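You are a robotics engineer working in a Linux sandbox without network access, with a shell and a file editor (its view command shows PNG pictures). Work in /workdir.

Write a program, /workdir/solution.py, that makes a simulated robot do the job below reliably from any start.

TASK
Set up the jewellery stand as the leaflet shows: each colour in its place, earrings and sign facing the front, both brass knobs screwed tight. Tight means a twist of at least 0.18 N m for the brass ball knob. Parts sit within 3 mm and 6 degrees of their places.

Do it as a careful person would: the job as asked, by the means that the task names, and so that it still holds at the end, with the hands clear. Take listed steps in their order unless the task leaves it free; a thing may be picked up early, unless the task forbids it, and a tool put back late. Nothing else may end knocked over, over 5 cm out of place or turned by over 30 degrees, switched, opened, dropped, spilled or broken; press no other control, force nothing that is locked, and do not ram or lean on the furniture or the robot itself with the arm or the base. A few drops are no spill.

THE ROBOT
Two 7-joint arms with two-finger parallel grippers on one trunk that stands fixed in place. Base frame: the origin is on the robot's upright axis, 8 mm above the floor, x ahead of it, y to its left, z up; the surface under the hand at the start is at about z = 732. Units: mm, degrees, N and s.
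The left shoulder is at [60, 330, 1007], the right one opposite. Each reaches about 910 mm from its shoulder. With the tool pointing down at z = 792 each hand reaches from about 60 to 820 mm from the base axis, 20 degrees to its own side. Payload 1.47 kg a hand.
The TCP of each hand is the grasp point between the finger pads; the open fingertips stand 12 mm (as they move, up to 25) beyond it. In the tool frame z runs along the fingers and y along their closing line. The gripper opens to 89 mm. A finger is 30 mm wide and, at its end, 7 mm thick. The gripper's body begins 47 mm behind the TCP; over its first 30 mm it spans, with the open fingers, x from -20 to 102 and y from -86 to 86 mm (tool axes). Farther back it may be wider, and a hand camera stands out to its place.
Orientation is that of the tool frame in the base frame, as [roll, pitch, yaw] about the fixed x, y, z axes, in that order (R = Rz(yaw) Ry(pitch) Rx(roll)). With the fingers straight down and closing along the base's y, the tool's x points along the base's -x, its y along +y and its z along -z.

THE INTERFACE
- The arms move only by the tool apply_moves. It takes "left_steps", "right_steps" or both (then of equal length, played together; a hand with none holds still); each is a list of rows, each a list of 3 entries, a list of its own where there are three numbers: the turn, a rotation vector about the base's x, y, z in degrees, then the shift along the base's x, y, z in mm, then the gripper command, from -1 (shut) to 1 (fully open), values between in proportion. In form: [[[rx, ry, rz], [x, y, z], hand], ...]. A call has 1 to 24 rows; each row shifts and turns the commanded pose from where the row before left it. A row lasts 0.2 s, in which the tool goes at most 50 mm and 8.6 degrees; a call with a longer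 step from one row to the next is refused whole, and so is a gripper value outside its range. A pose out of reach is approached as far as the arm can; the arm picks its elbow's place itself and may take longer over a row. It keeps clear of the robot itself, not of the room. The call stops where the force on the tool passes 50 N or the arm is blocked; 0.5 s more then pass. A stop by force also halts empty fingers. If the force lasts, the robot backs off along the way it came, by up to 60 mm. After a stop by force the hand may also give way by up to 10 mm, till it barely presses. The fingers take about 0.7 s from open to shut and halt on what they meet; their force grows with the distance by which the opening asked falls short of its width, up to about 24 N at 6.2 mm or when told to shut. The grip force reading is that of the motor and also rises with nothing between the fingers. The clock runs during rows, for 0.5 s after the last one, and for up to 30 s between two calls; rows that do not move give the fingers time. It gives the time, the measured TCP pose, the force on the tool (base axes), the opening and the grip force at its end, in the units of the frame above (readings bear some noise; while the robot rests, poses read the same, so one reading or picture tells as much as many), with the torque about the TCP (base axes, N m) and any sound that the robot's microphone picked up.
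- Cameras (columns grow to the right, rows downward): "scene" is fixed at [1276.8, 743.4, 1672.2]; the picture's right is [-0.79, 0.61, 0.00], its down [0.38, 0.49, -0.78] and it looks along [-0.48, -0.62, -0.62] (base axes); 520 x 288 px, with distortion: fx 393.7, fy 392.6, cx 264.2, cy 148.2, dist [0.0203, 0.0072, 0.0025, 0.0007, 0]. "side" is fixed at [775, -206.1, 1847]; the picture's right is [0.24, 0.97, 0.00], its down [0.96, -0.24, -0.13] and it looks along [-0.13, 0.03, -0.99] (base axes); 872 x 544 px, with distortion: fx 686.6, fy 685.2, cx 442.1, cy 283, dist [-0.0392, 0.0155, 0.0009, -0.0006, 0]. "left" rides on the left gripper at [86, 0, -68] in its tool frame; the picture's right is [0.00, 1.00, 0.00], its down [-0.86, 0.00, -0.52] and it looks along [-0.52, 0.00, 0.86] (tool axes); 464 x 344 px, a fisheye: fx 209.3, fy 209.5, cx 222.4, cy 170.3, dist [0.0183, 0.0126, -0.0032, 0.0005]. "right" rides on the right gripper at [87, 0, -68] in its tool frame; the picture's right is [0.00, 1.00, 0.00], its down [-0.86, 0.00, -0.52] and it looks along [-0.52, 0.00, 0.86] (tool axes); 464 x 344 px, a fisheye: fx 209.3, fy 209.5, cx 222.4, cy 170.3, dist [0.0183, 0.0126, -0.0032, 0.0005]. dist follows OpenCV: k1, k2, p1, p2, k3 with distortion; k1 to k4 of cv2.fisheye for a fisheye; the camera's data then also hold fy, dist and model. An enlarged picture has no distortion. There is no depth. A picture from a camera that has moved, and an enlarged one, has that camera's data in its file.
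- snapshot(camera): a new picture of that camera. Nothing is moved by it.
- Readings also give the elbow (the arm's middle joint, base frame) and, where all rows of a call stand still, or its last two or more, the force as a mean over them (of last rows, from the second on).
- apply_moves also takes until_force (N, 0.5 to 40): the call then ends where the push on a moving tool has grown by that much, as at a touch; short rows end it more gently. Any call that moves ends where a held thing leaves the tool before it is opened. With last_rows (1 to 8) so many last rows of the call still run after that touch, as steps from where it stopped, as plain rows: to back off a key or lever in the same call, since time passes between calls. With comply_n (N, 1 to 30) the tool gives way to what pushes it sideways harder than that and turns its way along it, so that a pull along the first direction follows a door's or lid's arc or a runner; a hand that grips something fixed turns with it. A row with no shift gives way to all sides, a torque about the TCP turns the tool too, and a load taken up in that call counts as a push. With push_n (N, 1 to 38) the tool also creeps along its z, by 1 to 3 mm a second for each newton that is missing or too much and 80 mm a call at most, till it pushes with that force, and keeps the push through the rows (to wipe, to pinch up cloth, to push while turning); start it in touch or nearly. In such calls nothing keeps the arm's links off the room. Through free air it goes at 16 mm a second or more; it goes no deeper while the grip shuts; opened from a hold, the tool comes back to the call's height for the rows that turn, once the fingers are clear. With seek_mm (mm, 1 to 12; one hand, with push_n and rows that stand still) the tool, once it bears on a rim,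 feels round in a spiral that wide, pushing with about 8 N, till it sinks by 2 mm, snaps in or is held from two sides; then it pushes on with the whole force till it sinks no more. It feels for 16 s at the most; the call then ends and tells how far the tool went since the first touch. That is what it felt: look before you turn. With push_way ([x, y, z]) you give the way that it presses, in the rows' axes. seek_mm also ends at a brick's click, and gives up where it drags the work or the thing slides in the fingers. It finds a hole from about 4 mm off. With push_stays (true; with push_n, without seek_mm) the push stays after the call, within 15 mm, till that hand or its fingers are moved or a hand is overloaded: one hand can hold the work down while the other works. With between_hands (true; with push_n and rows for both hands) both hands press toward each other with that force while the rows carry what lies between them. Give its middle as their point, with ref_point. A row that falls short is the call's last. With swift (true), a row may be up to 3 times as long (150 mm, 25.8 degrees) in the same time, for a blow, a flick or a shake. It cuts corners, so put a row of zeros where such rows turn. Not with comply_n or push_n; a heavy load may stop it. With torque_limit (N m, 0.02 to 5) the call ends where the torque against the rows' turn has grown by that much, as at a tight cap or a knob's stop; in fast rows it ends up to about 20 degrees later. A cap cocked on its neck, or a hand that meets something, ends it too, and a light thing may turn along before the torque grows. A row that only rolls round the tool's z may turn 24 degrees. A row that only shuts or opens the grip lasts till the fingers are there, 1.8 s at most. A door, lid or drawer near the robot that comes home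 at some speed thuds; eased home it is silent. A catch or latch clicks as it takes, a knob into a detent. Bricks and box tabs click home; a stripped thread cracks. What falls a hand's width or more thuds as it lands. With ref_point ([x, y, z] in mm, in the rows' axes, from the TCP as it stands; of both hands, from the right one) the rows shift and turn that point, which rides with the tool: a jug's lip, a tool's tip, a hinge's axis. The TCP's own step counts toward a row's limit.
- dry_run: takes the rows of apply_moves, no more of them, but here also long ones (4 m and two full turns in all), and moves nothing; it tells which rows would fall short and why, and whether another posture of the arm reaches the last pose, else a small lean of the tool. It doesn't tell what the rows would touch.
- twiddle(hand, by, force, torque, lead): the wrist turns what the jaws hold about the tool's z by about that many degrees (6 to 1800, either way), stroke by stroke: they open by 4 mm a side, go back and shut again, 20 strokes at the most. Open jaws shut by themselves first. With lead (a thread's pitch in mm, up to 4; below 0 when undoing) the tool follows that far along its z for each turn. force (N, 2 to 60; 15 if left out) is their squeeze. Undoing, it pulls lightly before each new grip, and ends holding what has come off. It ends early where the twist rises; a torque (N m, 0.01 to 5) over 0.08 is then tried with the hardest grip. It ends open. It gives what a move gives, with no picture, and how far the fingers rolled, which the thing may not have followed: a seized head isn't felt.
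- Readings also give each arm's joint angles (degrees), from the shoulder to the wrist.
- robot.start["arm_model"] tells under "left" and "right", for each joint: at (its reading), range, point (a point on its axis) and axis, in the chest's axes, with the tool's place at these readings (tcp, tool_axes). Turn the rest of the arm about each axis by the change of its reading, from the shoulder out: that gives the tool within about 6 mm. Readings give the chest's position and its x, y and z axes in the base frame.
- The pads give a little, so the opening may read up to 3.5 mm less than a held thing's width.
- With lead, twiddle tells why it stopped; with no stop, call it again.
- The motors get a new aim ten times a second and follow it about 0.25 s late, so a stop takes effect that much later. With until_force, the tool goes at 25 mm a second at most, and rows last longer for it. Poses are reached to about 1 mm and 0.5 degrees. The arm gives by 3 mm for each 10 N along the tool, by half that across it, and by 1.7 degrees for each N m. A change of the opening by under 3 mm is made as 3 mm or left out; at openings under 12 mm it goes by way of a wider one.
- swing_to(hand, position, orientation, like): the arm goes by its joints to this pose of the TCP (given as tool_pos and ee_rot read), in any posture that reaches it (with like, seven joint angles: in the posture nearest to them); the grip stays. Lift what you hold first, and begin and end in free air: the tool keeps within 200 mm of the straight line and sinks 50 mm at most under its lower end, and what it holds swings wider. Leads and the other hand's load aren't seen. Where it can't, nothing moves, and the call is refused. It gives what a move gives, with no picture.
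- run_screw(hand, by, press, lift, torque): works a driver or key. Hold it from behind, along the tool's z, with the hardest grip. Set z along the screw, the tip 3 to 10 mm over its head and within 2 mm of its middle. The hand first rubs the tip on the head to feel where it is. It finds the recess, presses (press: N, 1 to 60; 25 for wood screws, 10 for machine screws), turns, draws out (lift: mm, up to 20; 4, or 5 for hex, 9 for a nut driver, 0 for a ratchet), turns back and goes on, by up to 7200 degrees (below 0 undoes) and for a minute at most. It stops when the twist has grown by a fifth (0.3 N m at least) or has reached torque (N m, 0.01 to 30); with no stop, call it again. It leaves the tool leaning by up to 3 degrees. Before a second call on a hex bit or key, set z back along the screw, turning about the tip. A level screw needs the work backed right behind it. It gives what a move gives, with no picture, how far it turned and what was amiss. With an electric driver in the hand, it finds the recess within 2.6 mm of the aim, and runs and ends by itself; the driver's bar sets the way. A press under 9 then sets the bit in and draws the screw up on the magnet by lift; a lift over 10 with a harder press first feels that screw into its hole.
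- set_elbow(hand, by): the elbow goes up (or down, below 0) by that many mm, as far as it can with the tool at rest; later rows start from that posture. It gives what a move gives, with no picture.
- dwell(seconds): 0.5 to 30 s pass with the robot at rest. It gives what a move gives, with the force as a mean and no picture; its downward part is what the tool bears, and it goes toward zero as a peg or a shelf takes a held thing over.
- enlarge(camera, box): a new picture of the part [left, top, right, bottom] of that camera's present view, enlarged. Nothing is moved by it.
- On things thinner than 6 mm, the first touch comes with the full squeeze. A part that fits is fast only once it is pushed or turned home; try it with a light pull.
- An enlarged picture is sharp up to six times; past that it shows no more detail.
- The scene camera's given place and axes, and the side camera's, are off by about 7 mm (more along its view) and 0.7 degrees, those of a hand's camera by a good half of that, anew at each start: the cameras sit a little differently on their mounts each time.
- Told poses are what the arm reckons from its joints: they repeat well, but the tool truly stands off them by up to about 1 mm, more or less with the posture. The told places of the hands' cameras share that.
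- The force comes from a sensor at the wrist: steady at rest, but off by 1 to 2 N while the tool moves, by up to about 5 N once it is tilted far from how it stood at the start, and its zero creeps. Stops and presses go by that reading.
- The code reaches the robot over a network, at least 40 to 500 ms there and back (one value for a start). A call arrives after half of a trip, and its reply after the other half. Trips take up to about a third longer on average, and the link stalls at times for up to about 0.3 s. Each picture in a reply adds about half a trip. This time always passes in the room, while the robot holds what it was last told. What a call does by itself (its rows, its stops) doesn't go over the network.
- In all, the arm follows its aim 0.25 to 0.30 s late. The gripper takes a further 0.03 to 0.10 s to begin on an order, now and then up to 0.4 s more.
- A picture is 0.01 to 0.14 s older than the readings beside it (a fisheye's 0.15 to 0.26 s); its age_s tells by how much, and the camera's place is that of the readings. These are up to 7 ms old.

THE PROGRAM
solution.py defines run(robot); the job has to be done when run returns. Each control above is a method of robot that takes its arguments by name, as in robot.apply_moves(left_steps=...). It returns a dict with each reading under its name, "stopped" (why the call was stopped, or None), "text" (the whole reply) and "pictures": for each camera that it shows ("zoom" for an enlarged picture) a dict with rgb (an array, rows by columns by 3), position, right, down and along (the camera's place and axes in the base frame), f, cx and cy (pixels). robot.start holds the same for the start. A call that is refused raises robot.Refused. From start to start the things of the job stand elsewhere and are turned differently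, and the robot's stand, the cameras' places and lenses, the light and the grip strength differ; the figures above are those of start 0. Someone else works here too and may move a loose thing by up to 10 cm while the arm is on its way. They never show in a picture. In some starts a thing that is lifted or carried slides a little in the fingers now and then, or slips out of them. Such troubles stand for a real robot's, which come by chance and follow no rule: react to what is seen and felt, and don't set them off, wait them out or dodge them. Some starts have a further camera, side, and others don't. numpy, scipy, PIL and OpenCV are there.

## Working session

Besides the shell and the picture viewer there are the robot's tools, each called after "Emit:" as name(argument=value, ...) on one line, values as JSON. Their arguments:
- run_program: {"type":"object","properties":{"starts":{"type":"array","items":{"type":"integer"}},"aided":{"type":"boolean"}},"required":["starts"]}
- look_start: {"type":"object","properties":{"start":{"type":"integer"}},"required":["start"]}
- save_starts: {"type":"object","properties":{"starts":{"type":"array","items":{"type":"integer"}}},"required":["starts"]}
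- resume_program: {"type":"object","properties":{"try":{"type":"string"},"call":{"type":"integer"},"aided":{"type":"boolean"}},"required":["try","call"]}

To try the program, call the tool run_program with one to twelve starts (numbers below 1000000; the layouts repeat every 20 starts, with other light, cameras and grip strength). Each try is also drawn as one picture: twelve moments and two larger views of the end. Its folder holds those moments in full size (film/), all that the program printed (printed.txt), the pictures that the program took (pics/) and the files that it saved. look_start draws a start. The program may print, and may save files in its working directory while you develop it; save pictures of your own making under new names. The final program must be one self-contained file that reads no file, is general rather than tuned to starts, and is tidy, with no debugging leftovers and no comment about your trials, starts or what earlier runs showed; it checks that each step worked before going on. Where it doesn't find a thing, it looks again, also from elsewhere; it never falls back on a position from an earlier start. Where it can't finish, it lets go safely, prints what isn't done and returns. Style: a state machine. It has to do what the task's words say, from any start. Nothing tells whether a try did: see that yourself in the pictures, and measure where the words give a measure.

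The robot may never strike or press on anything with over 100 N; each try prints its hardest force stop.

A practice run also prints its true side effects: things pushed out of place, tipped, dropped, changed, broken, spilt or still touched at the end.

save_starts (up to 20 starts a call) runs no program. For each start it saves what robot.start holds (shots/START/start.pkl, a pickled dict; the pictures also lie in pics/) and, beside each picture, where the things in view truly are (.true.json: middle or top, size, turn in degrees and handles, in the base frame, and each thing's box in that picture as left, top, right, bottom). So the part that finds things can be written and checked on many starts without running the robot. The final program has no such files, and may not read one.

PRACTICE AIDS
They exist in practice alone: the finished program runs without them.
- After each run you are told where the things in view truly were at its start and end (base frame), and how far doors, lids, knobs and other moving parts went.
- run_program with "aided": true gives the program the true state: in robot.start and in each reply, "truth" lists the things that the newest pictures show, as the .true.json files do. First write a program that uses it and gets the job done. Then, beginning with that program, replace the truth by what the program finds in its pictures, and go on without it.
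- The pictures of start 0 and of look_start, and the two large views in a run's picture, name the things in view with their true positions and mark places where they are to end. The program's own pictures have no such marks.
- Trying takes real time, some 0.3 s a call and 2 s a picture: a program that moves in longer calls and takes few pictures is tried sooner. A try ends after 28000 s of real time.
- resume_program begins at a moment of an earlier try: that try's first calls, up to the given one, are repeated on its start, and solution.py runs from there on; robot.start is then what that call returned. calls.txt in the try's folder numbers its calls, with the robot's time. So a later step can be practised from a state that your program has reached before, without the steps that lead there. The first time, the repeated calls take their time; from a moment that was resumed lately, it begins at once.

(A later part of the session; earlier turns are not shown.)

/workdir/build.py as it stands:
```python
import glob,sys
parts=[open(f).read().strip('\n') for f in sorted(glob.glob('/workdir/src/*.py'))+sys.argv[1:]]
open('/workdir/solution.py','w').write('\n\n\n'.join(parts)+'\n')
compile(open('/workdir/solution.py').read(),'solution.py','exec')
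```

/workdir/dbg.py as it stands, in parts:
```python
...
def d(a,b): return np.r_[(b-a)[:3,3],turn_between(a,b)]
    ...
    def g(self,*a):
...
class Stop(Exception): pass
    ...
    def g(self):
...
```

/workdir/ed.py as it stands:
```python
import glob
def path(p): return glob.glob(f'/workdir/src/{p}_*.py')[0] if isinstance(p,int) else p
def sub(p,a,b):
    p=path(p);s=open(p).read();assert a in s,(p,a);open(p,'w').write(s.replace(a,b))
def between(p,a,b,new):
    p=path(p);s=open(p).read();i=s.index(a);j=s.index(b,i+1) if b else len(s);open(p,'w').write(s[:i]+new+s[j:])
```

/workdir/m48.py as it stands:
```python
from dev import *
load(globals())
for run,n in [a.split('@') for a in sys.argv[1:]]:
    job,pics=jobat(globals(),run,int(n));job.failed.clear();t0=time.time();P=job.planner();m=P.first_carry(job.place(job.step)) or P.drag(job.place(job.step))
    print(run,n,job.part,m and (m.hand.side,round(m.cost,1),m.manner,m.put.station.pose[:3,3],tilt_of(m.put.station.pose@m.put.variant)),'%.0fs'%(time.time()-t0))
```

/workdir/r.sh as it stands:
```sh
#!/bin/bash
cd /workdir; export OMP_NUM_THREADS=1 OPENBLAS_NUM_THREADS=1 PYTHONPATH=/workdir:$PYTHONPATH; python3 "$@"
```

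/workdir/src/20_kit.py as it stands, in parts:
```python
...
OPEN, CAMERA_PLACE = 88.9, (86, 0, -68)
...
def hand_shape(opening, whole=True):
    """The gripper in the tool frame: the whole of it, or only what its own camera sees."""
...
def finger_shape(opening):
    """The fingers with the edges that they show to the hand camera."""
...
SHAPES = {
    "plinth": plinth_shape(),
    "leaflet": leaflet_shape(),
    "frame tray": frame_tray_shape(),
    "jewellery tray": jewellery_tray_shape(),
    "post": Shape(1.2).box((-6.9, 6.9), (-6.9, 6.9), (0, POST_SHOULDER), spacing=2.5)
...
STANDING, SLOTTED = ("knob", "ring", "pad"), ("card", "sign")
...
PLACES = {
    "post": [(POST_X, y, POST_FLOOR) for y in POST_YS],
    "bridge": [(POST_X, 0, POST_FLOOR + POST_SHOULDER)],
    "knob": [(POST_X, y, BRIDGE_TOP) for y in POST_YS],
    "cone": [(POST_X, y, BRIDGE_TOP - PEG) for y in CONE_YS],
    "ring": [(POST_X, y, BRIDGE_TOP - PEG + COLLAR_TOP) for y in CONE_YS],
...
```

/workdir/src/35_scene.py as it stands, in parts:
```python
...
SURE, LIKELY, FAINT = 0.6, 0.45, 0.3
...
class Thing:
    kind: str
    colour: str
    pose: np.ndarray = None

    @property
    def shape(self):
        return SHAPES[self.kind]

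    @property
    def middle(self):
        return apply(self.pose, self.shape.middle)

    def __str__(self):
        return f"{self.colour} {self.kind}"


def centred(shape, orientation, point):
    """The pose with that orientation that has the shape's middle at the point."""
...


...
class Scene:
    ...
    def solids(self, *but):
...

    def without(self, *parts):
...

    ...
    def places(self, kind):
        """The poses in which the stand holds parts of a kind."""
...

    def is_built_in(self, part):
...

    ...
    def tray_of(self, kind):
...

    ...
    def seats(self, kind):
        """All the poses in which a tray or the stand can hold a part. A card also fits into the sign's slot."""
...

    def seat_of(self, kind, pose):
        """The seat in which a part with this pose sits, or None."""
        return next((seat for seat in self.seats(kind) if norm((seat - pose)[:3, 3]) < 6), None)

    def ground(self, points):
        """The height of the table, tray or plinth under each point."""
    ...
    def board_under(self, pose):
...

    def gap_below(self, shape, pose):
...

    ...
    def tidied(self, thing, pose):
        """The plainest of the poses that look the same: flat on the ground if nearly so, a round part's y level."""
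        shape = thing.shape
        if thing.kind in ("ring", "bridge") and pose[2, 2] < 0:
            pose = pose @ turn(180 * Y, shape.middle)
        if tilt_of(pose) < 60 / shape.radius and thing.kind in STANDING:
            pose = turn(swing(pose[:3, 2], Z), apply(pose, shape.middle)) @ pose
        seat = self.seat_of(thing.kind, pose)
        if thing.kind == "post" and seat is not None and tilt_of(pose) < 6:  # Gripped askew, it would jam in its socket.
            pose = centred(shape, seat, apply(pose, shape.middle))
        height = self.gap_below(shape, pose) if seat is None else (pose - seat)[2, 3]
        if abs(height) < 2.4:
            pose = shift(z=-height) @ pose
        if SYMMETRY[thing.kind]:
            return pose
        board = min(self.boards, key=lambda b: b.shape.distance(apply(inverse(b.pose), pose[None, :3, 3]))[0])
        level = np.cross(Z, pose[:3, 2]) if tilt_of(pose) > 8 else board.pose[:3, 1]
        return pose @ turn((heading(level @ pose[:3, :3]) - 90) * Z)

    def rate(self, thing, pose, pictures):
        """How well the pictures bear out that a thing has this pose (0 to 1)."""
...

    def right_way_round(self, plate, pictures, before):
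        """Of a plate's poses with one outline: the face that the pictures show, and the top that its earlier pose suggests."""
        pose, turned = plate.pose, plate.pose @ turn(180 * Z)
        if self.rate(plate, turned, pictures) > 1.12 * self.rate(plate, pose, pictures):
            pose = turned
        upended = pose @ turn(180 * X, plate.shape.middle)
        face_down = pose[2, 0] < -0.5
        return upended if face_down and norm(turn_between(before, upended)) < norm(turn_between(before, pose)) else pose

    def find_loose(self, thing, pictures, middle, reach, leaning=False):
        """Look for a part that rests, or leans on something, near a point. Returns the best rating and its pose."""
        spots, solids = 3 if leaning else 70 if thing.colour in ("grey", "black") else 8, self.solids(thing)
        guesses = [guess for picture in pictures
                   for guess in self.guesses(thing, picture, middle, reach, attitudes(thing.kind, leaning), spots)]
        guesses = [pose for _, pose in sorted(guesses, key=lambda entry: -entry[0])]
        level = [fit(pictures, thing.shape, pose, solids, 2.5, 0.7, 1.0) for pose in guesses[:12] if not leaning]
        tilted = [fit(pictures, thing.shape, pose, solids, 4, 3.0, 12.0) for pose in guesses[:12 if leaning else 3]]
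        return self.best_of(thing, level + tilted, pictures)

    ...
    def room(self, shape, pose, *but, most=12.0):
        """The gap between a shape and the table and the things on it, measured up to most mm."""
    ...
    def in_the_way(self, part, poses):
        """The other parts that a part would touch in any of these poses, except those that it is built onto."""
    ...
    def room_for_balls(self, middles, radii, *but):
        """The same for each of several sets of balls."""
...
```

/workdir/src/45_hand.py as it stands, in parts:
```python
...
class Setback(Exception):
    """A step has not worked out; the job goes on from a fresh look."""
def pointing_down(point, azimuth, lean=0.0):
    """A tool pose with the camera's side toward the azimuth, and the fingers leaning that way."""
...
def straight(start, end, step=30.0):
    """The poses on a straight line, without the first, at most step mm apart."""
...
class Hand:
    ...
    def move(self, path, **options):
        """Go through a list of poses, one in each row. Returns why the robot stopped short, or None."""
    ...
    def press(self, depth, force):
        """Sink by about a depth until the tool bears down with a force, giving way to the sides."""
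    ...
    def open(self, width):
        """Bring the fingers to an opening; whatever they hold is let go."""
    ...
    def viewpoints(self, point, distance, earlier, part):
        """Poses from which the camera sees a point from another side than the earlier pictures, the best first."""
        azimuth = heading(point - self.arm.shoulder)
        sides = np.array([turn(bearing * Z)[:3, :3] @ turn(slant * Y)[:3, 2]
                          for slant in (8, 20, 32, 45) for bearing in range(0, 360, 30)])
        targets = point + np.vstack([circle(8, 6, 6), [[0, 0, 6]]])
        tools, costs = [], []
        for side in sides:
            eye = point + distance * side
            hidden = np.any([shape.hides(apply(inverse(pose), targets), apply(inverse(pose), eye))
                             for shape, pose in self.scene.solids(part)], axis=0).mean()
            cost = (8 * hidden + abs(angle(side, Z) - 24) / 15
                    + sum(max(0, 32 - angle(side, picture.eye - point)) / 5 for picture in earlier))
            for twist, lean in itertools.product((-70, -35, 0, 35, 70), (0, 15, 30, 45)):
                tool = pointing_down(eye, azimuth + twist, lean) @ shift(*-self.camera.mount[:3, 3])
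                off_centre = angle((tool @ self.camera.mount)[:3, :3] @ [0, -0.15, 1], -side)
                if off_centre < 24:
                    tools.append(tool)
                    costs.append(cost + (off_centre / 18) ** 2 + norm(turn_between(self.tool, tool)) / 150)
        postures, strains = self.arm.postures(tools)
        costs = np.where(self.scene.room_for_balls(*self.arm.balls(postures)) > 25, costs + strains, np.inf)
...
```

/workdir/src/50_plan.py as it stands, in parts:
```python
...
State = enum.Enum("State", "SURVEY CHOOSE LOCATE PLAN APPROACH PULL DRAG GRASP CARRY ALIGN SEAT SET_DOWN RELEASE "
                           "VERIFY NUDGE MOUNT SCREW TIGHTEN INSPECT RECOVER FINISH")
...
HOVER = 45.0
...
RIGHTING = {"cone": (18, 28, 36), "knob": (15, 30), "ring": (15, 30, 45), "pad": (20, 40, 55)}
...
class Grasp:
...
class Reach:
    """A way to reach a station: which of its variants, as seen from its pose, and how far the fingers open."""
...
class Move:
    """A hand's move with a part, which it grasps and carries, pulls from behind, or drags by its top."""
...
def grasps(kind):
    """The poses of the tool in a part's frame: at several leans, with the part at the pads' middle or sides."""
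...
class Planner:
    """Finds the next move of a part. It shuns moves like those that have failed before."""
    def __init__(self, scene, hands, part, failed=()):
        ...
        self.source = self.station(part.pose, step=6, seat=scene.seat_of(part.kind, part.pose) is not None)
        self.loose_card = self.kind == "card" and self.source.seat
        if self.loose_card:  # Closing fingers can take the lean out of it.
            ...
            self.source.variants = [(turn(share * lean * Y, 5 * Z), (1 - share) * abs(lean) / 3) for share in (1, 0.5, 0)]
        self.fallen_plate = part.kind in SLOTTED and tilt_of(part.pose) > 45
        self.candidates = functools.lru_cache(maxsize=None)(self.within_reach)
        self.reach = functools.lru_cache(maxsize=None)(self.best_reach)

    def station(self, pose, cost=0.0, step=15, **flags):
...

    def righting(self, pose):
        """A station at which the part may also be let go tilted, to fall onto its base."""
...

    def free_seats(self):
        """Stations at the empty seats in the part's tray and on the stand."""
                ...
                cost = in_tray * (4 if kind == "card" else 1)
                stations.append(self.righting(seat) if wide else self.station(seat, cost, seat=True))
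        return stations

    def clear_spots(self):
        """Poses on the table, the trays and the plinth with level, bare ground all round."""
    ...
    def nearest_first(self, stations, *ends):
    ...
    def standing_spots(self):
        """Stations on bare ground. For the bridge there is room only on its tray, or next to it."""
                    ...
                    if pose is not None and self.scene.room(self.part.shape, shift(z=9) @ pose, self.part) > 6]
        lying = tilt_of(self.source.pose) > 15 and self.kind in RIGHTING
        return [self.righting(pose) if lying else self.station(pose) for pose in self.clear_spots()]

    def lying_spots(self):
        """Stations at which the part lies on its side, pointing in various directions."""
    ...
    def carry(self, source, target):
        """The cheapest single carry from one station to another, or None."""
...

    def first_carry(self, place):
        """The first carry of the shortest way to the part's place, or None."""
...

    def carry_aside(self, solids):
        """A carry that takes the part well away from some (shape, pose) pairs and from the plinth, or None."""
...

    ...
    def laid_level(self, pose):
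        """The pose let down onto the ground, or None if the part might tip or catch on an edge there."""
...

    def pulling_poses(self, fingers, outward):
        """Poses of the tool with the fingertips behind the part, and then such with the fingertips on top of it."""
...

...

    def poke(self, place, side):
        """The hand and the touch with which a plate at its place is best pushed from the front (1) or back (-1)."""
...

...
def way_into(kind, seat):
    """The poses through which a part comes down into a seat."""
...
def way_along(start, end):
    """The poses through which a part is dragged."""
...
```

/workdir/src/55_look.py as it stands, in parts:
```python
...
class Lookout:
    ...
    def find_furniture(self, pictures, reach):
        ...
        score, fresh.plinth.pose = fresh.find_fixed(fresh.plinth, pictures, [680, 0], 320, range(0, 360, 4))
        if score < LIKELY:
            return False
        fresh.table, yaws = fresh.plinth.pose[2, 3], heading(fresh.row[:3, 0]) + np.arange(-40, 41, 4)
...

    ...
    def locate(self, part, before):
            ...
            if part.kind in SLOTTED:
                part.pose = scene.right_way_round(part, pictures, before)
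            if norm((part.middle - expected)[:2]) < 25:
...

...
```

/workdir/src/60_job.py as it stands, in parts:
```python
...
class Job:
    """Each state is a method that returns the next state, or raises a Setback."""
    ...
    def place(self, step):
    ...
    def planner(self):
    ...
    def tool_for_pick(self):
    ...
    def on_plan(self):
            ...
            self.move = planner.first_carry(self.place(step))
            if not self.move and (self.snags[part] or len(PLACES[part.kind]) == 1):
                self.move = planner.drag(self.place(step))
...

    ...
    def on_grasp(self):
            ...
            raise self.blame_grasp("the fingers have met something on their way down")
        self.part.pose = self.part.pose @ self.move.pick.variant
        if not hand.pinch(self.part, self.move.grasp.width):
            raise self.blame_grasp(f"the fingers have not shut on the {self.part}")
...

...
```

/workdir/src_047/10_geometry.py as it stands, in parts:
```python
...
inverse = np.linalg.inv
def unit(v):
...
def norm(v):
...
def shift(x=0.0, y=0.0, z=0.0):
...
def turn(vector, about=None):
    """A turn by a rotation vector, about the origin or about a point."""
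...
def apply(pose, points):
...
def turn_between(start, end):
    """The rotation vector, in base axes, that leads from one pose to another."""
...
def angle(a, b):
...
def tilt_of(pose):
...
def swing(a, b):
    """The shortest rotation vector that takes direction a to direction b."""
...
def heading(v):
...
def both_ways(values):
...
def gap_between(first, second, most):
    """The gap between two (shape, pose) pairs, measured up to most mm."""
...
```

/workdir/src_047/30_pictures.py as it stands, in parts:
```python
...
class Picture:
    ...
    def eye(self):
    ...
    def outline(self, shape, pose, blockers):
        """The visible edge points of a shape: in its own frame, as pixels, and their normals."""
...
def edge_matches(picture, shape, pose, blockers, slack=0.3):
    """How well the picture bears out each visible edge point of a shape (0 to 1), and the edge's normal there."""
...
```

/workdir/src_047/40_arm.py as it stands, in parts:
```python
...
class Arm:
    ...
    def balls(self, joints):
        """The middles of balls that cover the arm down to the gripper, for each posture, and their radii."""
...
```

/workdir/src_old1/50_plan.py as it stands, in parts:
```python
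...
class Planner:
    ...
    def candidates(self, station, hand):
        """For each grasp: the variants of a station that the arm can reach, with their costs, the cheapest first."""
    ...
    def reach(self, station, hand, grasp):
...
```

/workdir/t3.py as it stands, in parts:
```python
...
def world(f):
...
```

```bash
cd /workdir && cat > /tmp/e.py <<'E'
from ed import *
# scene
sub(35,'''    pose: np.ndarray = None

    @property
    def shape''','''    pose: np.ndarray = None
    doubtful: bool = False  # Whether a plate has lain on its face, so that its top may have been mistaken.

    @property
    def shape''')
sub(35,'''        return next((seat for seat in self.seats(kind) if norm((seat - pose)[:3, 3]) < 6), None)
''','''        foot = apply(pose, 2 * SHAPES[kind].middle * Z * (kind in SLOTTED and pose[2, 2] < 0))
        return next((seat for seat in self.seats(kind) if norm(seat[:3, 3] - foot) < 6), None)
''')
sub(35,'''        seat = self.seat_of(thing.kind, pose)
        if thing.kind == "post"''','''        if thing.kind in SLOTTED and abs(pose[2, 0]) > 0.998:
            pose = turn(swing(pose[:3, 0], pose[2, 0] * Z), apply(pose, shape.middle)) @ pose
        seat = self.seat_of(thing.kind, pose)
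        if thing.kind == "post"''')
between(35,'    def right_way_round(','    def find_loose(','''    def orient(self, plate, pictures, before):
        """Choose among the poses of a card or the sign that have the same outline."""
        def front_support(pose):
            marks = []
            for picture in pictures:
                sight = plate.shape, pose, self.solids(plate)
                inner = (np.abs(picture.outline(*sight)[0] - plate.shape.middle) < plate.shape.half_size - 2)[:, 1:].all(1)
                marks.extend(edge_matches(picture, *sight, 0.4)[0][inner])
            return sum(marks) - 0.25 * len(marks)

        if self.rate(plate, plate.pose @ turn(180 * Z), pictures) > 1.12 * self.rate(plate, plate.pose, pictures):
            plate.pose = plate.pose @ turn(180 * Z)
        either_end = plate.pose, plate.pose @ turn(180 * X, plate.shape.middle)
        if plate.pose[2, 0] < -0.5:  # On its face: it has most likely toppled by the shorter way.
            plate.pose, plate.doubtful = min(either_end, key=lambda pose: norm(turn_between(before, pose))), True
        elif plate.doubtful:
            plate.pose = max(either_end, key=front_support)
            plate.doubtful = tilt_of(plate.pose) > 45

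''')
sub(55,'part.pose = scene.right_way_round(part, pictures, before)','scene.orient(part, pictures, before)')
sub(45,'''            for twist, lean in itertools.product((-70''','''            if part and part.doubtful and abs(part.pose[2, 0]) < 0.5:
                cost += angle(side, part.pose[:3, 0]) / 3
            for twist, lean in itertools.product((-70''')
sub(60,'''        if score < LIKELY:
            return State.LOCATE''','''        if score < LIKELY or part.doubtful:
            return State.LOCATE''')
sub(60,'''        self.part.pose = self.part.pose @ self.move.pick.variant
''','''        if np.ptp(apply(self.part.pose, self.part.shape.corners[0])[:, 2]) < 4 and hand.room_below < 4:
            hand.open(self.move.grasp.width + 5)  # So thin a plate is caught only by fingertips that touch the ground.
            hand.press(1, 2)
        self.part.pose = self.part.pose @ self.move.pick.variant
''')
sub(60,'''np.ptp(apply(self.part.pose, self.part.shape.corners[0])[:, 2]) < 4 and hand.room_below < 4''','''self.part.kind in SLOTTED and self.scene.gap_below(finger_shape(hand.opening), self.tool_for_pick()) < 6.5''')
# planner
sub(50,'self.loose_card = self.kind == "card" and self.source.seat','self.fallen_plate = self.kind in SLOTTED and tilt_of(part.pose) > 45\n        self.loose_card = self.kind == "card" and self.source.seat and not self.fallen_plate')
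sub(50,'        self.fallen_plate = part.kind in SLOTTED and tilt_of(part.pose) > 45\n','')
sub(50,'''self.station(seat, cost, seat=True))
''','''self.station(seat, cost, seat=True))
                if self.fallen_plate:
                    stations.append(self.station(seat @ turn(180 * Z), cost, seat=True))
''')
between(50,'    def pulling_poses(','    def poke(','''    def contacts(self, hand, outward):
        """Ways to set the fingertips behind the part, and then on top of it, each with the least lean of the tool."""
        part, opening = self.part, round(min(60, 0.8 * self.part.shape.radius))
        fingers, heights = hand_shape(opening), apply(part.pose, part.shape.cloud)[:, 2]
        for nearer, depth in [(0, min(8, np.ptp(heights) - 2))] * int(np.ptp(heights) > 7) + [(0, 0), (12, 0)]:
            for lean, twist in itertools.product(range(0, 60, 4), both_ways((25, 50) * (self.fallen_plate and not depth))):
                tool = pointing_down(part.middle, heading(outward) + twist, lean)
                tip = min(apply(tool, fingers.corners[0] * [1, 0, 1]), key=lambda corner: corner[2])
                tool = shift(*[*part.middle[:2], heights.max() - depth] - nearer * outward - tip) @ tool
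                while depth and gap_between((fingers, tool), (part.shape, part.pose), 2) < 2:
                    tool = shift(*outward) @ tool
                if self.can_pass(hand, self.scene.without(part), fingers, [shift(z=HOVER) @ tool, tool]):
                    yield Grasp(inverse(part.pose) @ tool, opening), State.PULL if depth else State.DRAG
                    if not self.fallen_plate:
                        break

    @staticmethod
    def can_pass(hand, scene, fingers, tools):
        postures, strains = hand.arm.postures(tools)
        return (strains.max() < np.inf and scene.room_for_balls(*hand.arm.balls(postures)).min() > 10
                and all(scene.room(fingers, tool) > 0 for tool in tools))

    def slides(self, place, outward):
        """Poses to which the part can slide and at which it can be taken: each with its bearing, its cost and the scene."""
        scene, part, middle, start = self.scene, self.part, self.part.middle, self.part.pose
        bearings, yaws = [0], both_ways((10, 20))
        if self.fallen_plate:
            bearings, yaws = range(0, 360, 30), both_ways((15, 30, 45, 70))
            start = turn(swing(start[:3, 0], start[2, 0] * Z), middle) @ start
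            start = shift(z=apply(part.pose, part.shape.cloud)[:, 2].min() - apply(start, part.shape.cloud)[:, 2].min()) @ start
        bare = scene.without(*scene.parts)
        least = min(0, bare.room(part.shape, shift(z=4) @ start)) - 1
        for pull, bearing, yaw in itertools.product(range(18, 190, 12), bearings, yaws):
            level = shift(*apply(turn(bearing * Z), -pull * outward)) @ turn(yaw * Z, middle) @ start
            end = self.laid_level(level) if np.radians(abs(yaw)) * part.shape.radius < 0.6 * pull else None
            if end is None or any(bare.room(part.shape, shift(z=4) @ pose) < least for pose in straight(start, level, 8)):
                continue
            blockers = scene.in_the_way(part, way_along(part.pose, end))
            cleared = scene.without(part, *blockers)
            short = Planner(cleared, self.hands, Thing(part.kind, part.colour, shift(*6 * outward * (not bearing)) @ end))
            if short.carry(short.source, short.station(place) if self.kind == "bridge" else short.source):
                yield end, bearing, (pull + abs(yaw)) / 40 + len(blockers), cleared

''')
E
echo draft
```

```text
draft
```

```bash
cd /workdir && python3 - <<'E'
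s=open('/tmp/e.py').read()
s=s[:s.index("between(50,'    def pulling_poses(")]
s+='''
between(50,'    def pulling_poses(','    def poke(',\'\'\'    def can_pass(self, hand, opening, tools, *but):
        postures, strains = hand.arm.postures(tools)
        return (strains.max() < np.inf and self.scene.room_for_balls(*hand.arm.balls(postures), *but).min() > 10
                and all(self.scene.room(hand_shape(opening), tool, *but) > 0 for tool in tools))

    def contacts(self, hand, opening, outward):
        """Poses of the tool with the fingertips behind the part, and then such with the fingertips on top of it."""
        part, fingers = self.part, hand_shape(opening)
        heights = apply(part.pose, part.shape.cloud)[:, 2]
        behind = [(0, min(8, np.ptp(heights) - 2))] * int(np.ptp(heights) > 7 and self.kind not in SLOTTED)
        twists = both_ways((25, 50, 80) if self.kind in SLOTTED else ())
        for (nearer, depth), twist in itertools.product(behind + [(0, 0), (12, 0)], twists):
            for lean in range(0, 60, 4):
                tool = pointing_down(part.middle, heading(outward) + twist, lean)
                tip = min(apply(tool, fingers.corners[0] * [1, 0, 1]), key=lambda corner: corner[2])
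                tool = shift(*[*part.middle[:2], heights.max() - depth] - nearer * outward - tip) @ tool
                while depth and gap_between((fingers, tool), (part.shape, part.pose), 2) < 2:
                    tool = shift(*outward) @ tool
                if self.can_pass(hand, opening, [shift(z=HOVER) @ tool, tool], part):
                    yield tool, State.PULL if depth else State.DRAG

    def slides(self, outward):
        """Motions that slide the part to level ground, the shortest first, with their bearings, costs and end poses."""
        part, bare, flat = self.part, self.scene.without(*self.scene.parts), self.part.pose
        bearings, yaws = [0], both_ways((10, 20))
        if self.kind in SLOTTED:
            bearings, yaws = range(0, 360, 30), both_ways((15, 30, 45, 70))
            flat = turn(swing(flat[:3, 0], np.copysign(1, flat[2, 0]) * Z), part.middle) @ flat
            flat[2, 3] += apply(part.pose, part.shape.cloud)[:, 2].min() - apply(flat, part.shape.cloud)[:, 2].min()
        for pull, bearing, yaw in itertools.product(range(18, 190, 12), bearings, yaws):
            motion = shift(*apply(turn(bearing * Z), -pull * outward)) @ turn(yaw * Z, part.middle)
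            end = self.laid_level(motion @ flat) if np.radians(abs(yaw)) * part.shape.radius < 0.6 * pull else None
            if end is not None and all(bare.room(part.shape, shift(z=4) @ pose) > -1
                                       for pose in straight(part.pose, motion @ part.pose, 8)):
                yield motion, bearing, (pull + abs(yaw)) / 40, end

    def drag(self, place):
        """A move that slides the part to where it can be taken, or None."""
        scene, part, drags = self.scene, self.part, []
        if self.kind in ("knob", "cone") or (self.source.seat and self.kind != "bridge"):
            return None
        hand = min(self.hands, key=lambda one: norm(part.middle - one.arm.shoulder))
        outward = unit((part.middle - hand.arm.shoulder) * [1, 1, 0])
        if self.kind not in SLOTTED:
            axes = part.pose[:3, :1 if self.kind == "bridge" else 3].T * [1, 1, 0]
            outward = unit(max([*axes, *-axes], key=lambda axis: axis @ outward))
        opening = round(min(60, 0.8 * part.shape.radius))
        contacts = list(self.contacts(hand, opening, outward))
        for motion, bearing, cost, end in self.slides(outward):
            blockers = scene.in_the_way(part, way_along(part.pose, end))
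            short = Planner(scene.without(part, *blockers), self.hands,
                            Thing(part.kind, part.colour, shift(*6 * outward * (not bearing)) @ end))
            if short.carry(short.source, short.station(place) if self.kind == "bridge" else short.source):
                put = Reach(cost, self.station(end), inverse(end) @ motion @ part.pose, opening)
                drags += itertools.islice((
                    Move(hand, Grasp(inverse(part.pose) @ tool, opening), Reach(0, self.source, np.eye(4), opening), put, manner)
                    for tool, manner in contacts
                    if self.can_pass(hand, opening, straight(tool, motion @ tool, 15), part, *blockers)), 1)
            if len(drags) >= 10:
                break
        return min(drags, key=lambda move: move.cost, default=None)

\'\'\')
sub(60,\'\'\'        hand, end = self.hand, self.move.put.station.pose
        tool = end @ self.move.grasp.pose\'\'\',\'\'\'        hand, end = self.hand, self.move.put.station.pose
        tool = end @ self.move.put.variant @ self.move.grasp.pose\'\'\')
'''
open('/tmp/e.py','w').write(s)
E
cp -r src src_048; PYTHONPATH=. python3 /tmp/e.py; sed -n 1,75p src/10_geometry.py | sed -n '/^def swing/,/^def /p'; ./r.sh m48.py 048_start89@753 047_start94@150 047_start94@167 047_start94@186 047_start94@201 | sed 's/np.float64//'
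```

```text
def swing(a, b):
    """The shortest rotation vector that takes direction a to direction b."""
    axis = np.cross(a, b)
    if norm(axis) < 1e-9:
        axis = np.cross(a, X if abs(a[0]) < 0.9 else Y)
    return unit(axis) * angle(a, b)


def heading(v):
048_start89 753 black sign ('left', 0.5, <State.DRAG: 7>, array([819.91,  55.19, 744.16]), 91.08416230341967) 1s
047_start94 150 walnut bridge ('right', 3.0, <State.DRAG: 7>, array([ 781.45, -136.75,  762.47]), 0.267445325617295) 2s
047_start94 167 walnut bridge ('right', 2.9, <State.DRAG: 7>, array([ 736.61, -149.43,  768.43]), 16.492658368274565) 2s
047_start94 186 walnut bridge ('right', 2.2, <State.PULL: 6>, array([ 757.5 , -144.22,  762.55]), 0.20201774323887361) 1s
047_start94 201 walnut bridge ('right', 0.8, <State.PULL: 6>, array([ 747.51, -151.56,  762.64]), 1.0297605314202287) 1s
```

```bash
cd /workdir && cat > /tmp/e.py <<'E'
from ed import *
between(50,'            if short.carry(short.source, short.station(place) if','            if len(drags) >= 10:','''            onward = short.carry(short.source, short.station(place) if self.kind == "bridge" else short.source)
            for tool, manner in contacts if onward else ():
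                if self.can_pass(hand, opening, straight(tool, motion @ tool, 15), part, *blockers):
                    cost += len(blockers) + onward.cost / 5 + 2 * (manner is State.DRAG)
                    drags.append(Move(hand, Grasp(inverse(part.pose) @ tool, opening), Reach(0, self.source, np.eye(4), opening),
                                      Reach(cost, self.station(end), inverse(end) @ motion @ part.pose, opening), manner))
                    break
''')
E
PYTHONPATH=. python3 /tmp/e.py; cat > t8.py <<'E'
from t3 import *
rng=np.random.default_rng(int(sys.argv[1]))
fs=sorted(glob.glob('data/??.pkl'))[int(sys.argv[1])::4]
for f in fs:
  for kind in ('card','sign'):
    sc,hands=world(f);o=f[5:7]+' '+kind;t0=time.time()
    for k in PLACES:
        if k==kind: break
        for t,p in zip([t for t in sc.parts if t.kind==k],sc.places(k)): t.pose=p
    t=[t for t in sc.parts if t.kind==kind][0];place=sc.places(kind)[0];m0=t.middle
    for tilt in (-90,90):
        for _ in range(3000):
            yaw=rng.uniform(0,360);P=centred(t.shape,turn(yaw*Z)@turn(tilt*Y),m0+rng.uniform(0,1)*(place[:3,3]-m0)+rng.uniform(-70,70,3)*[1,1,0]+50*Z);P=shift(z=-sc.gap_below(t.shape,P))@P
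            if sc.room(t.shape,shift(z=4)@P,t)>0 and np.ptp(sc.ground(apply(P,t.shape.cloud)))<1: break
        t.pose=P;o+=' | %d/%d@%d,%d,%d '%(tilt,yaw,*t.middle[:2],t.middle[2]-sc.table)
        if len(sys.argv)>2 and sys.argv[2] not in o: continue
        for n in range(7):
            t1=time.time();Pl=Planner(sc,hands,t);cr=Pl.first_carry(place) or Pl.drag(place)
            if time.time()-t1>10: o+='(%.0fs)'%(time.time()-t1)
            if cr is None: o+='XXXX';break
            o+='D' if cr.manner is not State.GRASP else '%s%.0f'%(cr.hand.side[0].upper() if tilt_of(cr.put.station.pose)<20 else cr.hand.side[0],cr.cost)
            t.pose=cr.put.station.pose
            if cr.put.station.goal: break
    print(o,flush=True)
E
(timeout 560 ./r.sh t8.py 0 > o0.txt & timeout 560 ./r.sh t8.py 1 > o1.txt; wait); cat o0.txt o1.txt
```

```text
20 card | -90/63@655,-122,28 (18s)D(15s)D(17s)D(15s)D(17s)D(15s)D(15s)D | 90/205@625,150,20 (23s)D(21s)D(23s)D(25s)D(24s)D(24s)D(20s)D
20 sign | -90/320@684,200,17 L36L15 | 90/283@720,193,17 l13L34L2
42 card | -90/241@736,199,20 DD(11s)D(11s)DDD(11s)D | 90/226@713,-79,28 (136s)XXXX
42 sign | -90/272@762,195,17 L35XXXX | 90/344@797,319,17 l14L34L7
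21 card | -90/184@661,58,28 l25L39L4 | 90/152@680,62,28 (14s)Dl14L36L4
21 sign | -90/271@670,343,17 L34L5 | 90/163@634,387,17 L38L1
43 card | -90/270@589,368,20 l15L32L4 | 90/330@553,412,20 l13L28L4
43 sign | -90/101@648,424,17 L34L3 | 90/237@671,332,17 L34L1
48 card | -90/211@736,117,28 l16L40L4 | 90/282@660,399,20 L38L4
48 sign | -90/347@660,472,17 L40L15 | 90/264@646,449,17 L38L1
52 card | -90/140@742,71,28 (11s)DD(11s)DD(11s)D(10s)D(11s)D | 90/109@693,80,28 (160s)XXXX
52 sign | -90/290@731,367,17 L45XXXX | 90/160@719,361,17 l13L45L1
57 card | -90/202@658,249,20 l13L32L5 | 90/27@724,3,28 (12s)l18L29L5
57 sign | -90/258@596,281,17 L34L6 | 90/69@679,334,17 L34L1
```

```bash
cd /workdir && cat > m53.py <<'E'
from t3 import *
for f,tilt,yaw,x,y in ((20,90,205,625,150),(42,-90,241,736,199),(52,-90,140,742,71)):
    kind='card';sc,hands=world('data/%d.pkl'%f)
    for k in PLACES:
        if k==kind: break
        for t,p in zip([t for t in sc.parts if t.kind==k],sc.places(k)): t.pose=p
    t=[t for t in sc.parts if t.kind==kind][0];place=sc.places(kind)[0]
    P=centred(t.shape,turn(yaw*Z)@turn(tilt*Y),np.array([x,y,800.]));t.pose=shift(z=-sc.gap_below(t.shape,P))@P
    Pl=Planner(sc,hands,t);goal=Pl.station(place,seat=True,goal=True);print(f,place[:3,3])
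    F=lambda m:m and '%s%.0f'%(m.hand.side[0],m.cost)
    for s in Pl.free_seats():
        print('  ',s.pose[:2,3],round(heading(s.pose[:3,0])),F(Pl.carry(Pl.source,s)),F(Pl.carry(Pl.station(s.pose),goal)),[sum(g.width==50 and bool(Pl.reach(s,h,g)) for g in grasps(kind)) for h in hands])
E
./r.sh m53.py
```

```text
20 [ 659.78 -162.22  744.11]
   [585.49 333.63] -2 None l6 [6, 0]
   [585.49 333.63] 178 None l6 [5, 0]
   [ 659.78 -162.22] -2 None r2 [0, 0]
   [ 659.78 -162.22] 178 None r6 [0, 0]
   [662.3  -87.26] -2 None r3 [0, 0]
   [662.3  -87.26] 178 None r3 [0, 0]
   [664.82 -12.31] -2 None r5 [0, 0]
   [664.82 -12.31] 178 None r3 [0, 0]
   [729.83  16.52] -2 None l6 [0, 0]
   [729.83  16.52] 178 None r6 [0, 0]
42 [ 726.79 -179.32  754.53]
   [657.76 316.96] -3 None None [22, 0]
   [657.76 316.96] 177 None None [19, 0]
   [ 726.79 -179.32] -2 None r2 [0, 0]
   [ 726.79 -179.32] 178 None None [0, 0]
   [ 730.06 -104.39] -2 None r3 [0, 0]
   [ 730.06 -104.39] 178 None None [0, 0]
   [733.33 -29.46] -2 None r6 [0, 0]
   [733.33 -29.46] 178 None None [0, 0]
   [798.62  -1.28] -2 None None [0, 0]
   [798.62  -1.28] 178 None None [0, 0]
52 [727.16  31.24 745.09]
   [620.17 531.73] 3 None l5 [0, 0]
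   [620.17 531.73] -177 None l4 [0, 0]
   [727.16  31.24] 0 None l5 [0, 0]
   [727.16  31.24] -180 None None [0, 0]
   [726.55 106.24] 0 None l5 [0, 0]
   [726.55 106.24] -180 None None [0, 0]
   [725.95 181.24] 0 None l6 [0, 0]
   [725.95 181.24] -180 None l7 [0, 0]
   [789.7  212.75] 0 None None [0, 0]
   [789.7  212.75] -180 None None [0, 0]
```

```bash
cd /workdir && cat > /tmp/e.py <<'E'
from ed import *
between(50,'    def first_carry(','    def carry_aside(','''    def cost_onward(self, station, onward):
        """What it costs to go on from a station by way of one of some (cost, station) pairs; infinite if it cannot."""
        rest = self.station(station.pose)
        moves = ((self.carry(rest, later), cost) for cost, later in onward)
        return min(itertools.islice((move.cost + cost for move, cost in moves if move), 2), default=np.inf)

    def first_carry(self, place):
        """The first carry of the shortest way to the part's place, or None."""
        source, goal, lying = self.source, self.station(place, seat=True, goal=True), tilt_of(self.source.pose) > 45
        if not any(self.reach(source, hand, grasp) for hand in self.hands for grasp in self.candidates(source, hand, None)):
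            return None
        direct = self.carry(source, goal)
        if direct and direct.cost < 10:
            return direct
        ways, onward = [(direct.cost - 6, direct)] if direct else [], []
        waypoints = [station for station in self.free_seats() if not np.allclose(station.pose, place)]
        waypoints = [station for station in self.nearest_first(waypoints + self.standing_spots(), goal)
                     if norm((station.pose - source.pose)[:3, 3]) > 10 or tilt_of(source.pose) > 15
                     or self.kind in SLOTTED and station.pose[:3, 0] @ source.pose[:3, 0] < 0]
        for station in waypoints * (1 + self.fallen_plate):  # A plate that stands again may have to go from slot to slot.
            cost = self.cost_onward(station, [(0, goal)] + onward * self.fallen_plate)
            if cost < np.inf:
                onward.append((cost + 6, station))
                ways += [(first.cost + cost, first) for first in [self.carry(source, station)] if first]
            if len(ways) >= 5 or (len(onward) >= 12 and lying and not self.fallen_plate):
                break
        if min((cost for cost, _ in ways), default=np.inf) > 20 + 25 * self.fallen_plate:
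            for station in waypoints + (self.lying_spots() if lying else []):
                first = self.carry(source, station)
                cost = self.cost_onward(station, onward if self.fallen_plate else onward[:6]) if first else np.inf
                if cost < np.inf or (first and self.fallen_plate and source.seat):
                    ways.append((first.cost + min(cost, 200), first))
                if sum(cost < 200 for cost, _ in ways) >= 12:
                    break
        return min(ways, key=lambda way: way[0])[1] if ways else None

''')
sub(50,'''        lying = tilt_of(self.source.pose) > 15 and self.kind in RIGHTING
        return [self.righting(pose) if lying else self.station(pose) for pose in self.clear_spots()]
''','''        station = self.righting if tilt_of(self.source.pose) > 15 else self.station
        return [station(pose) for pose in self.clear_spots()] if self.kind in RIGHTING else []
''')
E
grep -n "standing_spots\|STANDING" src/*.py
```

```text
src/20_kit.py:190:STANDING, SLOTTED = ("knob", "ring", "pad"), ("card", "sign")
src/35_scene.py:130:        if tilt_of(pose) < 60 / shape.radius and thing.kind in STANDING:
src/50_plan.py:185:    def standing_spots(self):
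src/50_plan.py:273:        waypoints += self.standing_spots() if self.kind in (*STANDING, "bridge") else []
src/50_plan.py:296:        for station in self.nearest_first(self.free_seats()) + self.nearest_first(self.standing_spots()):
src/50_plan.py:308:        others = self.free_seats() + (self.standing_spots() if self.kind in STANDING else [])
```

```bash
cd /workdir && python3 - <<'E'
s=open('/tmp/e.py').read()
s=s[:s.index("sub(50,'''        lying = tilt_of(self.source.pose) > 15 and")]
s=s.replace('''        waypoints = [station for station in self.nearest_first(waypoints + self.standing_spots(), goal)
''','''        waypoints += self.standing_spots() if self.kind in (*STANDING, "bridge") else []
        waypoints = [station for station in self.nearest_first(waypoints, goal)
''')
s+='''
sub(50,"""self.nearest_first(self.free_seats()) + self.nearest_first(self.standing_spots()):""","""self.nearest_first(self.free_seats()) + self.nearest_first(spots):""")
sub(50,"""        plinth, moves = self.scene.plinth, []
""","""        plinth, moves = self.scene.plinth, []
        spots = self.lying_spots() * self.fallen_plate if self.kind in SLOTTED else self.standing_spots()
""")
sub(50,"""        return [self.station(spot.pose @ turn(yaw * Z) @ lying) for spot in spots[:40:5] for yaw in range(0, 360, 45)]
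""","""        on_tray = [spot for spot in spots if self.scene.board_under(spot.pose) is self.scene.tray_of(self.kind)]
        return [self.station(spot.pose @ turn(yaw * Z) @ lying)
                for spot in on_tray[::2] * self.fallen_plate + spots[:40:5] for yaw in range(0, 360, 45)]
""")
sub(50,"self.kind in SLOTTED and tilt_of(part.pose) > 45","self.kind in SLOTTED and bool(tilt_of(part.pose) > 45)")
'''
open('/tmp/e.py','w').write(s)
s=open('t8.py').read()
s=s.replace("cr=Pl.first_carry(place) or Pl.drag(place)\n","""cr=Pl.first_carry(place)
            if not cr and kind=='card' and not sc.is_built_in(sc.parts[12]):
                o+='+'
                for u,p in list(zip([u for u in sc.parts if u.kind==kind],sc.places(kind)))[1:]:
                    if t not in sc.in_the_way(u,way_into(kind,p)): u.pose=p
                Pl=Planner(sc,hands,t);cr=Pl.first_carry(place)
            cr=cr or Pl.drag(place)
""").replace("    for tilt in (-90,90):\n","    P0=[u.pose for u in sc.parts]\n    for tilt in (-90,90):\n        for u,p in zip(sc.parts,P0): u.pose=p\n")
open('t8.py','w').write(s)
E
PYTHONPATH=. python3 /tmp/e.py; (timeout 570 ./r.sh t8.py 0 > o0.txt & timeout 570 ./r.sh t8.py 1 > o1.txt; wait); cat o0.txt o1.txt
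```

```text
20 card | -90/63@655,-122,28 +(46s)r14(15s)R31R4 | 90/205@625,150,20 +(54s)l13(12s)R29R5
20 sign | -90/320@684,200,17 L36L15 | 90/283@720,193,17 l13L34L2
42 card | -90/241@736,199,20 +(24s)l13(11s)L39L5R4 | 90/226@713,-79,28 +(129s)XXXX
42 sign | -90/272@762,195,17 L35L14L7 | 90/344@797,319,17 l15L34L7
47 card | -90/172@673,362,20 (22s)l14(21s)L41L4 | 90/87@633,-75,28 +(194s)XXXX
47 sign | -90/211@761,248,17 l14L35L16 | 90/327@724,391,17 l13L35L1
21 card | -90/184@661,58,28 (16s)l25(14s)L39L4 | 90/152@680,62,28 +(157s)XXXX
21 sign | -90/271@670,343,17 L34L5 | 90/163@634,387,17 L38L1
43 card | -90/270@589,368,20 (17s)l15(12s)L32L4 | 90/330@553,412,20 (15s)l13(12s)L28L4
43 sign | -90/101@648,424,17 L34L3 | 90/237@671,332,17 L34L1
48 card | -90/211@736,117,28 (15s)l16(14s)L40L4 | 90/282@660,399,20 (15s)L38L4
48 sign | -90/347@660,472,17 L40L8L1 | 90/264@646,449,17 L38L1
```

```bash
cd /workdir && cat > /tmp/e.py <<'E'
from ed import *
sub(50,'''                if cost < np.inf or (first and self.fallen_plate and source.seat):
''','''                if cost < np.inf or (first and self.stray_plate and self.on_tray(station)):
''')
sub(50,'''        on_tray = [spot for spot in spots if self.scene.board_under(spot.pose) is self.scene.tray_of(self.kind)]
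        return [self.station(spot.pose @ turn(yaw * Z) @ lying)
                for spot in on_tray[::2] * self.fallen_plate + spots[:40:5] for yaw in range(0, 360, 45)]
''','''        spots = list(filter(self.on_tray, spots))[::2] * self.fallen_plate + spots[:40:5]
        return [self.station(spot.pose @ turn(yaw * Z) @ lying) for spot in spots for yaw in range(0, 360, 45)]
''')
sub(50,'''        self.loose_card = self.kind''','''        self.stray_plate = self.fallen_plate and (self.source.seat or not self.on_tray(self.source))
        self.loose_card = self.kind''')
sub(50,'''    def righting(self''','''    def on_tray(self, station):
        return self.scene.board_under(station.pose) is self.scene.tray_of(self.kind)

    def righting(self''')
sub(60,'(self.snags[part] or len(PLACES[part.kind]) == 1)','(self.snags[part] or planner.stray_plate or len(PLACES[part.kind]) == 1)')
E
PYTHONPATH=. python3 /tmp/e.py; sed -i 's/cr=Pl.first_carry(place)$/cr=Pl.first_carry(place) or (Pl.stray_plate and Pl.drag(place))/' t8.py; sed -i 's/if cr is None/if not cr/' t8.py;  (timeout 570 ./r.sh t8.py 0 > o0.txt & timeout 570 ./r.sh t8.py 1 > o1.txt; wait); cat o0.txt o1.txt
```

```text
20 card | -90/63@655,-122,28 (29s)D(26s)D(27s)D(25s)D(28s)D(26s)D(26s)D | 90/205@625,150,20 +(55s)l13(12s)R29R5
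20 sign | -90/320@684,200,17 L36L15 | 90/283@720,193,17 l13L34L2
21 card | -90/184@661,58,28 (15s)l25(14s)L39L4 | 90/152@680,62,28 (16s)D(16s)l14(13s)L36L4
21 sign | -90/271@670,343,17 L34L5 | 90/163@634,387,17 L38L1
43 card | -90/270@589,368,20 (19s)l15(13s)L32L4 | 90/330@553,412,20 (18s)l13(14s)L28L4
43 sign | -90/101@648,424,17 L34L3 | 90/237@671,332,17 L34L1
48 card | -90/211@736,117,28 (18s)l16(16s)L40L4 | 90/282@660,399,20 (17s)L38L4
48 sign | -90/347@660,472,17 L40L8L1 | 90/264@646,449,17 L38L1
```

```bash
cd /workdir && cat > /tmp/e.py <<'E'
from ed import *
sub(50,'''                if cost < np.inf or (first and self.stray_plate and self.on_tray(station)):
                    ways.append((first.cost + min(cost, 200), first))
''','''                if first and self.stray_plate and self.off_tray(station) < max(1, self.off_tray(source) - 60):
                    cost = min(cost, 200 + self.off_tray(station))
                ways += [(first.cost + cost, first)] if cost < np.inf else []
''')
sub(50,'''    def on_tray(self, station):
        return self.scene.board_under(station.pose) is self.scene.tray_of(self.kind)
''','''    def off_tray(self, station):
        """How far a station lies beyond the edge of the part's tray."""
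        tray = self.scene.tray_of(self.kind)
        middle = apply(inverse(tray.pose) @ station.pose, self.part.shape.middle)
        return float(norm(np.maximum(np.abs(middle) - tray.shape.half_size, 0)[:2]))
''')
sub(50,'not self.on_tray(self.source))','self.off_tray(self.source) > 0)')
sub(50,'list(filter(self.on_tray, spots))[::2]','[spot for spot in spots if not self.off_tray(spot)][::2]')
sub(50,'''        if not any(self.reach(source, hand, grasp) for hand in self.hands for grasp in self.candidates(source, hand, None)):
''','''        if not self.can_be_taken():
''')
sub(50,'''    def cost_onward(''','''    def can_be_taken(self):
        return any(self.reach(self.source, hand, grasp)
                   for hand in self.hands for grasp in self.candidates(self.source, hand, None))

    def cost_onward(''')
sub(50,'''(self.source.seat and self.kind != "bridge"):''','''(self.kind != "bridge" and (self.source.seat or self.fallen_plate and self.can_be_taken())):''')
sub(50,'''        bearings, yaws = [0], both_ways((10, 20))
''','''        pulls, bearings, yaws = range(18, 190, 12), [0], both_ways((10, 20))
''')
sub(50,'''bearings, yaws = range(0, 360, 30), both_ways((15, 30, 45, 70))''','''pulls, bearings, yaws = (20, 35, 55, 80, 110, 150), range(0, 360, 30), both_ways((15, 30, 50))''')
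sub(50,'itertools.product(range(18, 190, 12), bearings, yaws)','itertools.product(pulls, bearings, yaws)')
sub(50,'in self.slides(outward):','in self.slides(outward) if contacts else ():')
E
PYTHONPATH=. python3 /tmp/e.py; (timeout 570 ./r.sh t8.py 0 ,28 > o0.txt & timeout 570 ./r.sh t8.py 2 > o1.txt; wait); cat o0.txt o1.txt
```

```text
20 card | -90/63@655,-122,28 (24s)r24+(53s)l13(12s)R32R4 | 90/205@625,150,20 +(53s)l13(12s)R29R5
20 sign | -90/320@684,200,17  | 90/283@720,193,17 
42 card | -90/241@736,199,20  | 90/226@713,-79,28 +XXXX
42 sign | -90/272@762,195,17  | 90/344@797,319,17 
47 card | -90/172@673,362,20  | 90/87@633,-75,28 +XXXX
47 sign | -90/211@761,248,17  | 90/327@724,391,17 
51 card | -90/123@640,-88,28 (24s)l16(16s)L41L4 | 90/292@746,125,20 (24s)l14(10s)L36L3
51 sign | -90/60@741,92,17  | 90/115@753,140,17 
56 card | -90/142@657,96,28 +XXXX | 90/255@635,284,20 (27s)l13(26s)L50L4
56 sign | -90/208@720,403,17  | 90/287@728,327,17 
26 card | -90/202@601,380,20 +(29s)XXXX | 90/227@771,-43,28 (19s)D+(15s)XXXX
26 sign | -90/146@730,335,17 l13L34L16 | 90/61@684,328,17 L35L2
44 card | -90/181@743,-51,28 +(32s)XXXX | 90/182@672,-48,28 +(20s)XXXX
44 sign | -90/15@751,348,17 L37L15 | 90/106@708,341,17 L34L2
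49 card | -90/289@676,-59,28 D(24s)r31(24s)L42L4R5 | 90/350@746,-50,28 (21s)l17(21s)L37L4R5
49 sign | -90/339@784,211,17 L45L17L2 | 90/31@773,173,17 l15L36L2
53 card | -90/326@619,394,20 (22s)l13(19s)L39L3 | 90/170@617,489,20 (22s)L42L3
53 sign | -90/350@675,496,17 L36L6L1 | 90/60@595,410,17 L34L1
58 card | -90/237@659,-129,28 +XXXX | 90/64@695,154,20 (23s)L38L4R5
58 sign | -90/150@744,161,17 l13L34L14L3 | 90/116@738,205,17 L34L3
```

```bash
cd /workdir && cat > xdrop.py <<'E'
ONLY=('card','sign');DROPPED=set();RNG=np.random.default_rng(int(os.getcwd().split('start')[1]))
STOP=lambda job,name:name=='inspect'
_go=Hand.go
def go(self,path):
    if self.held and self.held.kind in SLOTTED and self.held not in DROPPED and sys._getframe(1).f_code.co_name=='try_travel' and len(path)>8:
        DROPPED.add(self.held);t=self.held;far=[i for i,p in enumerate(path[:-3]) if norm((p-path[0])[:2,3])>15 and norm((p-path[-1])[:2,3])>40] or [3]
        n=int(RNG.choice(far[:max(1,int(.8*len(far)))]));_go(self,path[:n+1]);self.command=float(np.clip(2*(self.width+12)/OPEN-1,-1,1));self.held=None
        _go(self,path[n+1:n+4]);t.pose=self.tool@self.grip;t.pose=shift(z=-self.scene.gap_below(t.shape,t.pose))@t.pose
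        raise Setback('DROP')
    _go(self,path)
Hand.go=go
_rec=Job.on_recover
def on_recover(self):
    if self.step.setbacks>=6: self.step.done=True;print('GIVE UP',self.step)
    r=_rec(self);self.surveyed=True;self.step.done=self.step.done or self.step.setbacks>=6;return r
Job.on_recover=on_recover
E
python3 build.py dbg.py xdrop.py
```

```text
(no output)
```

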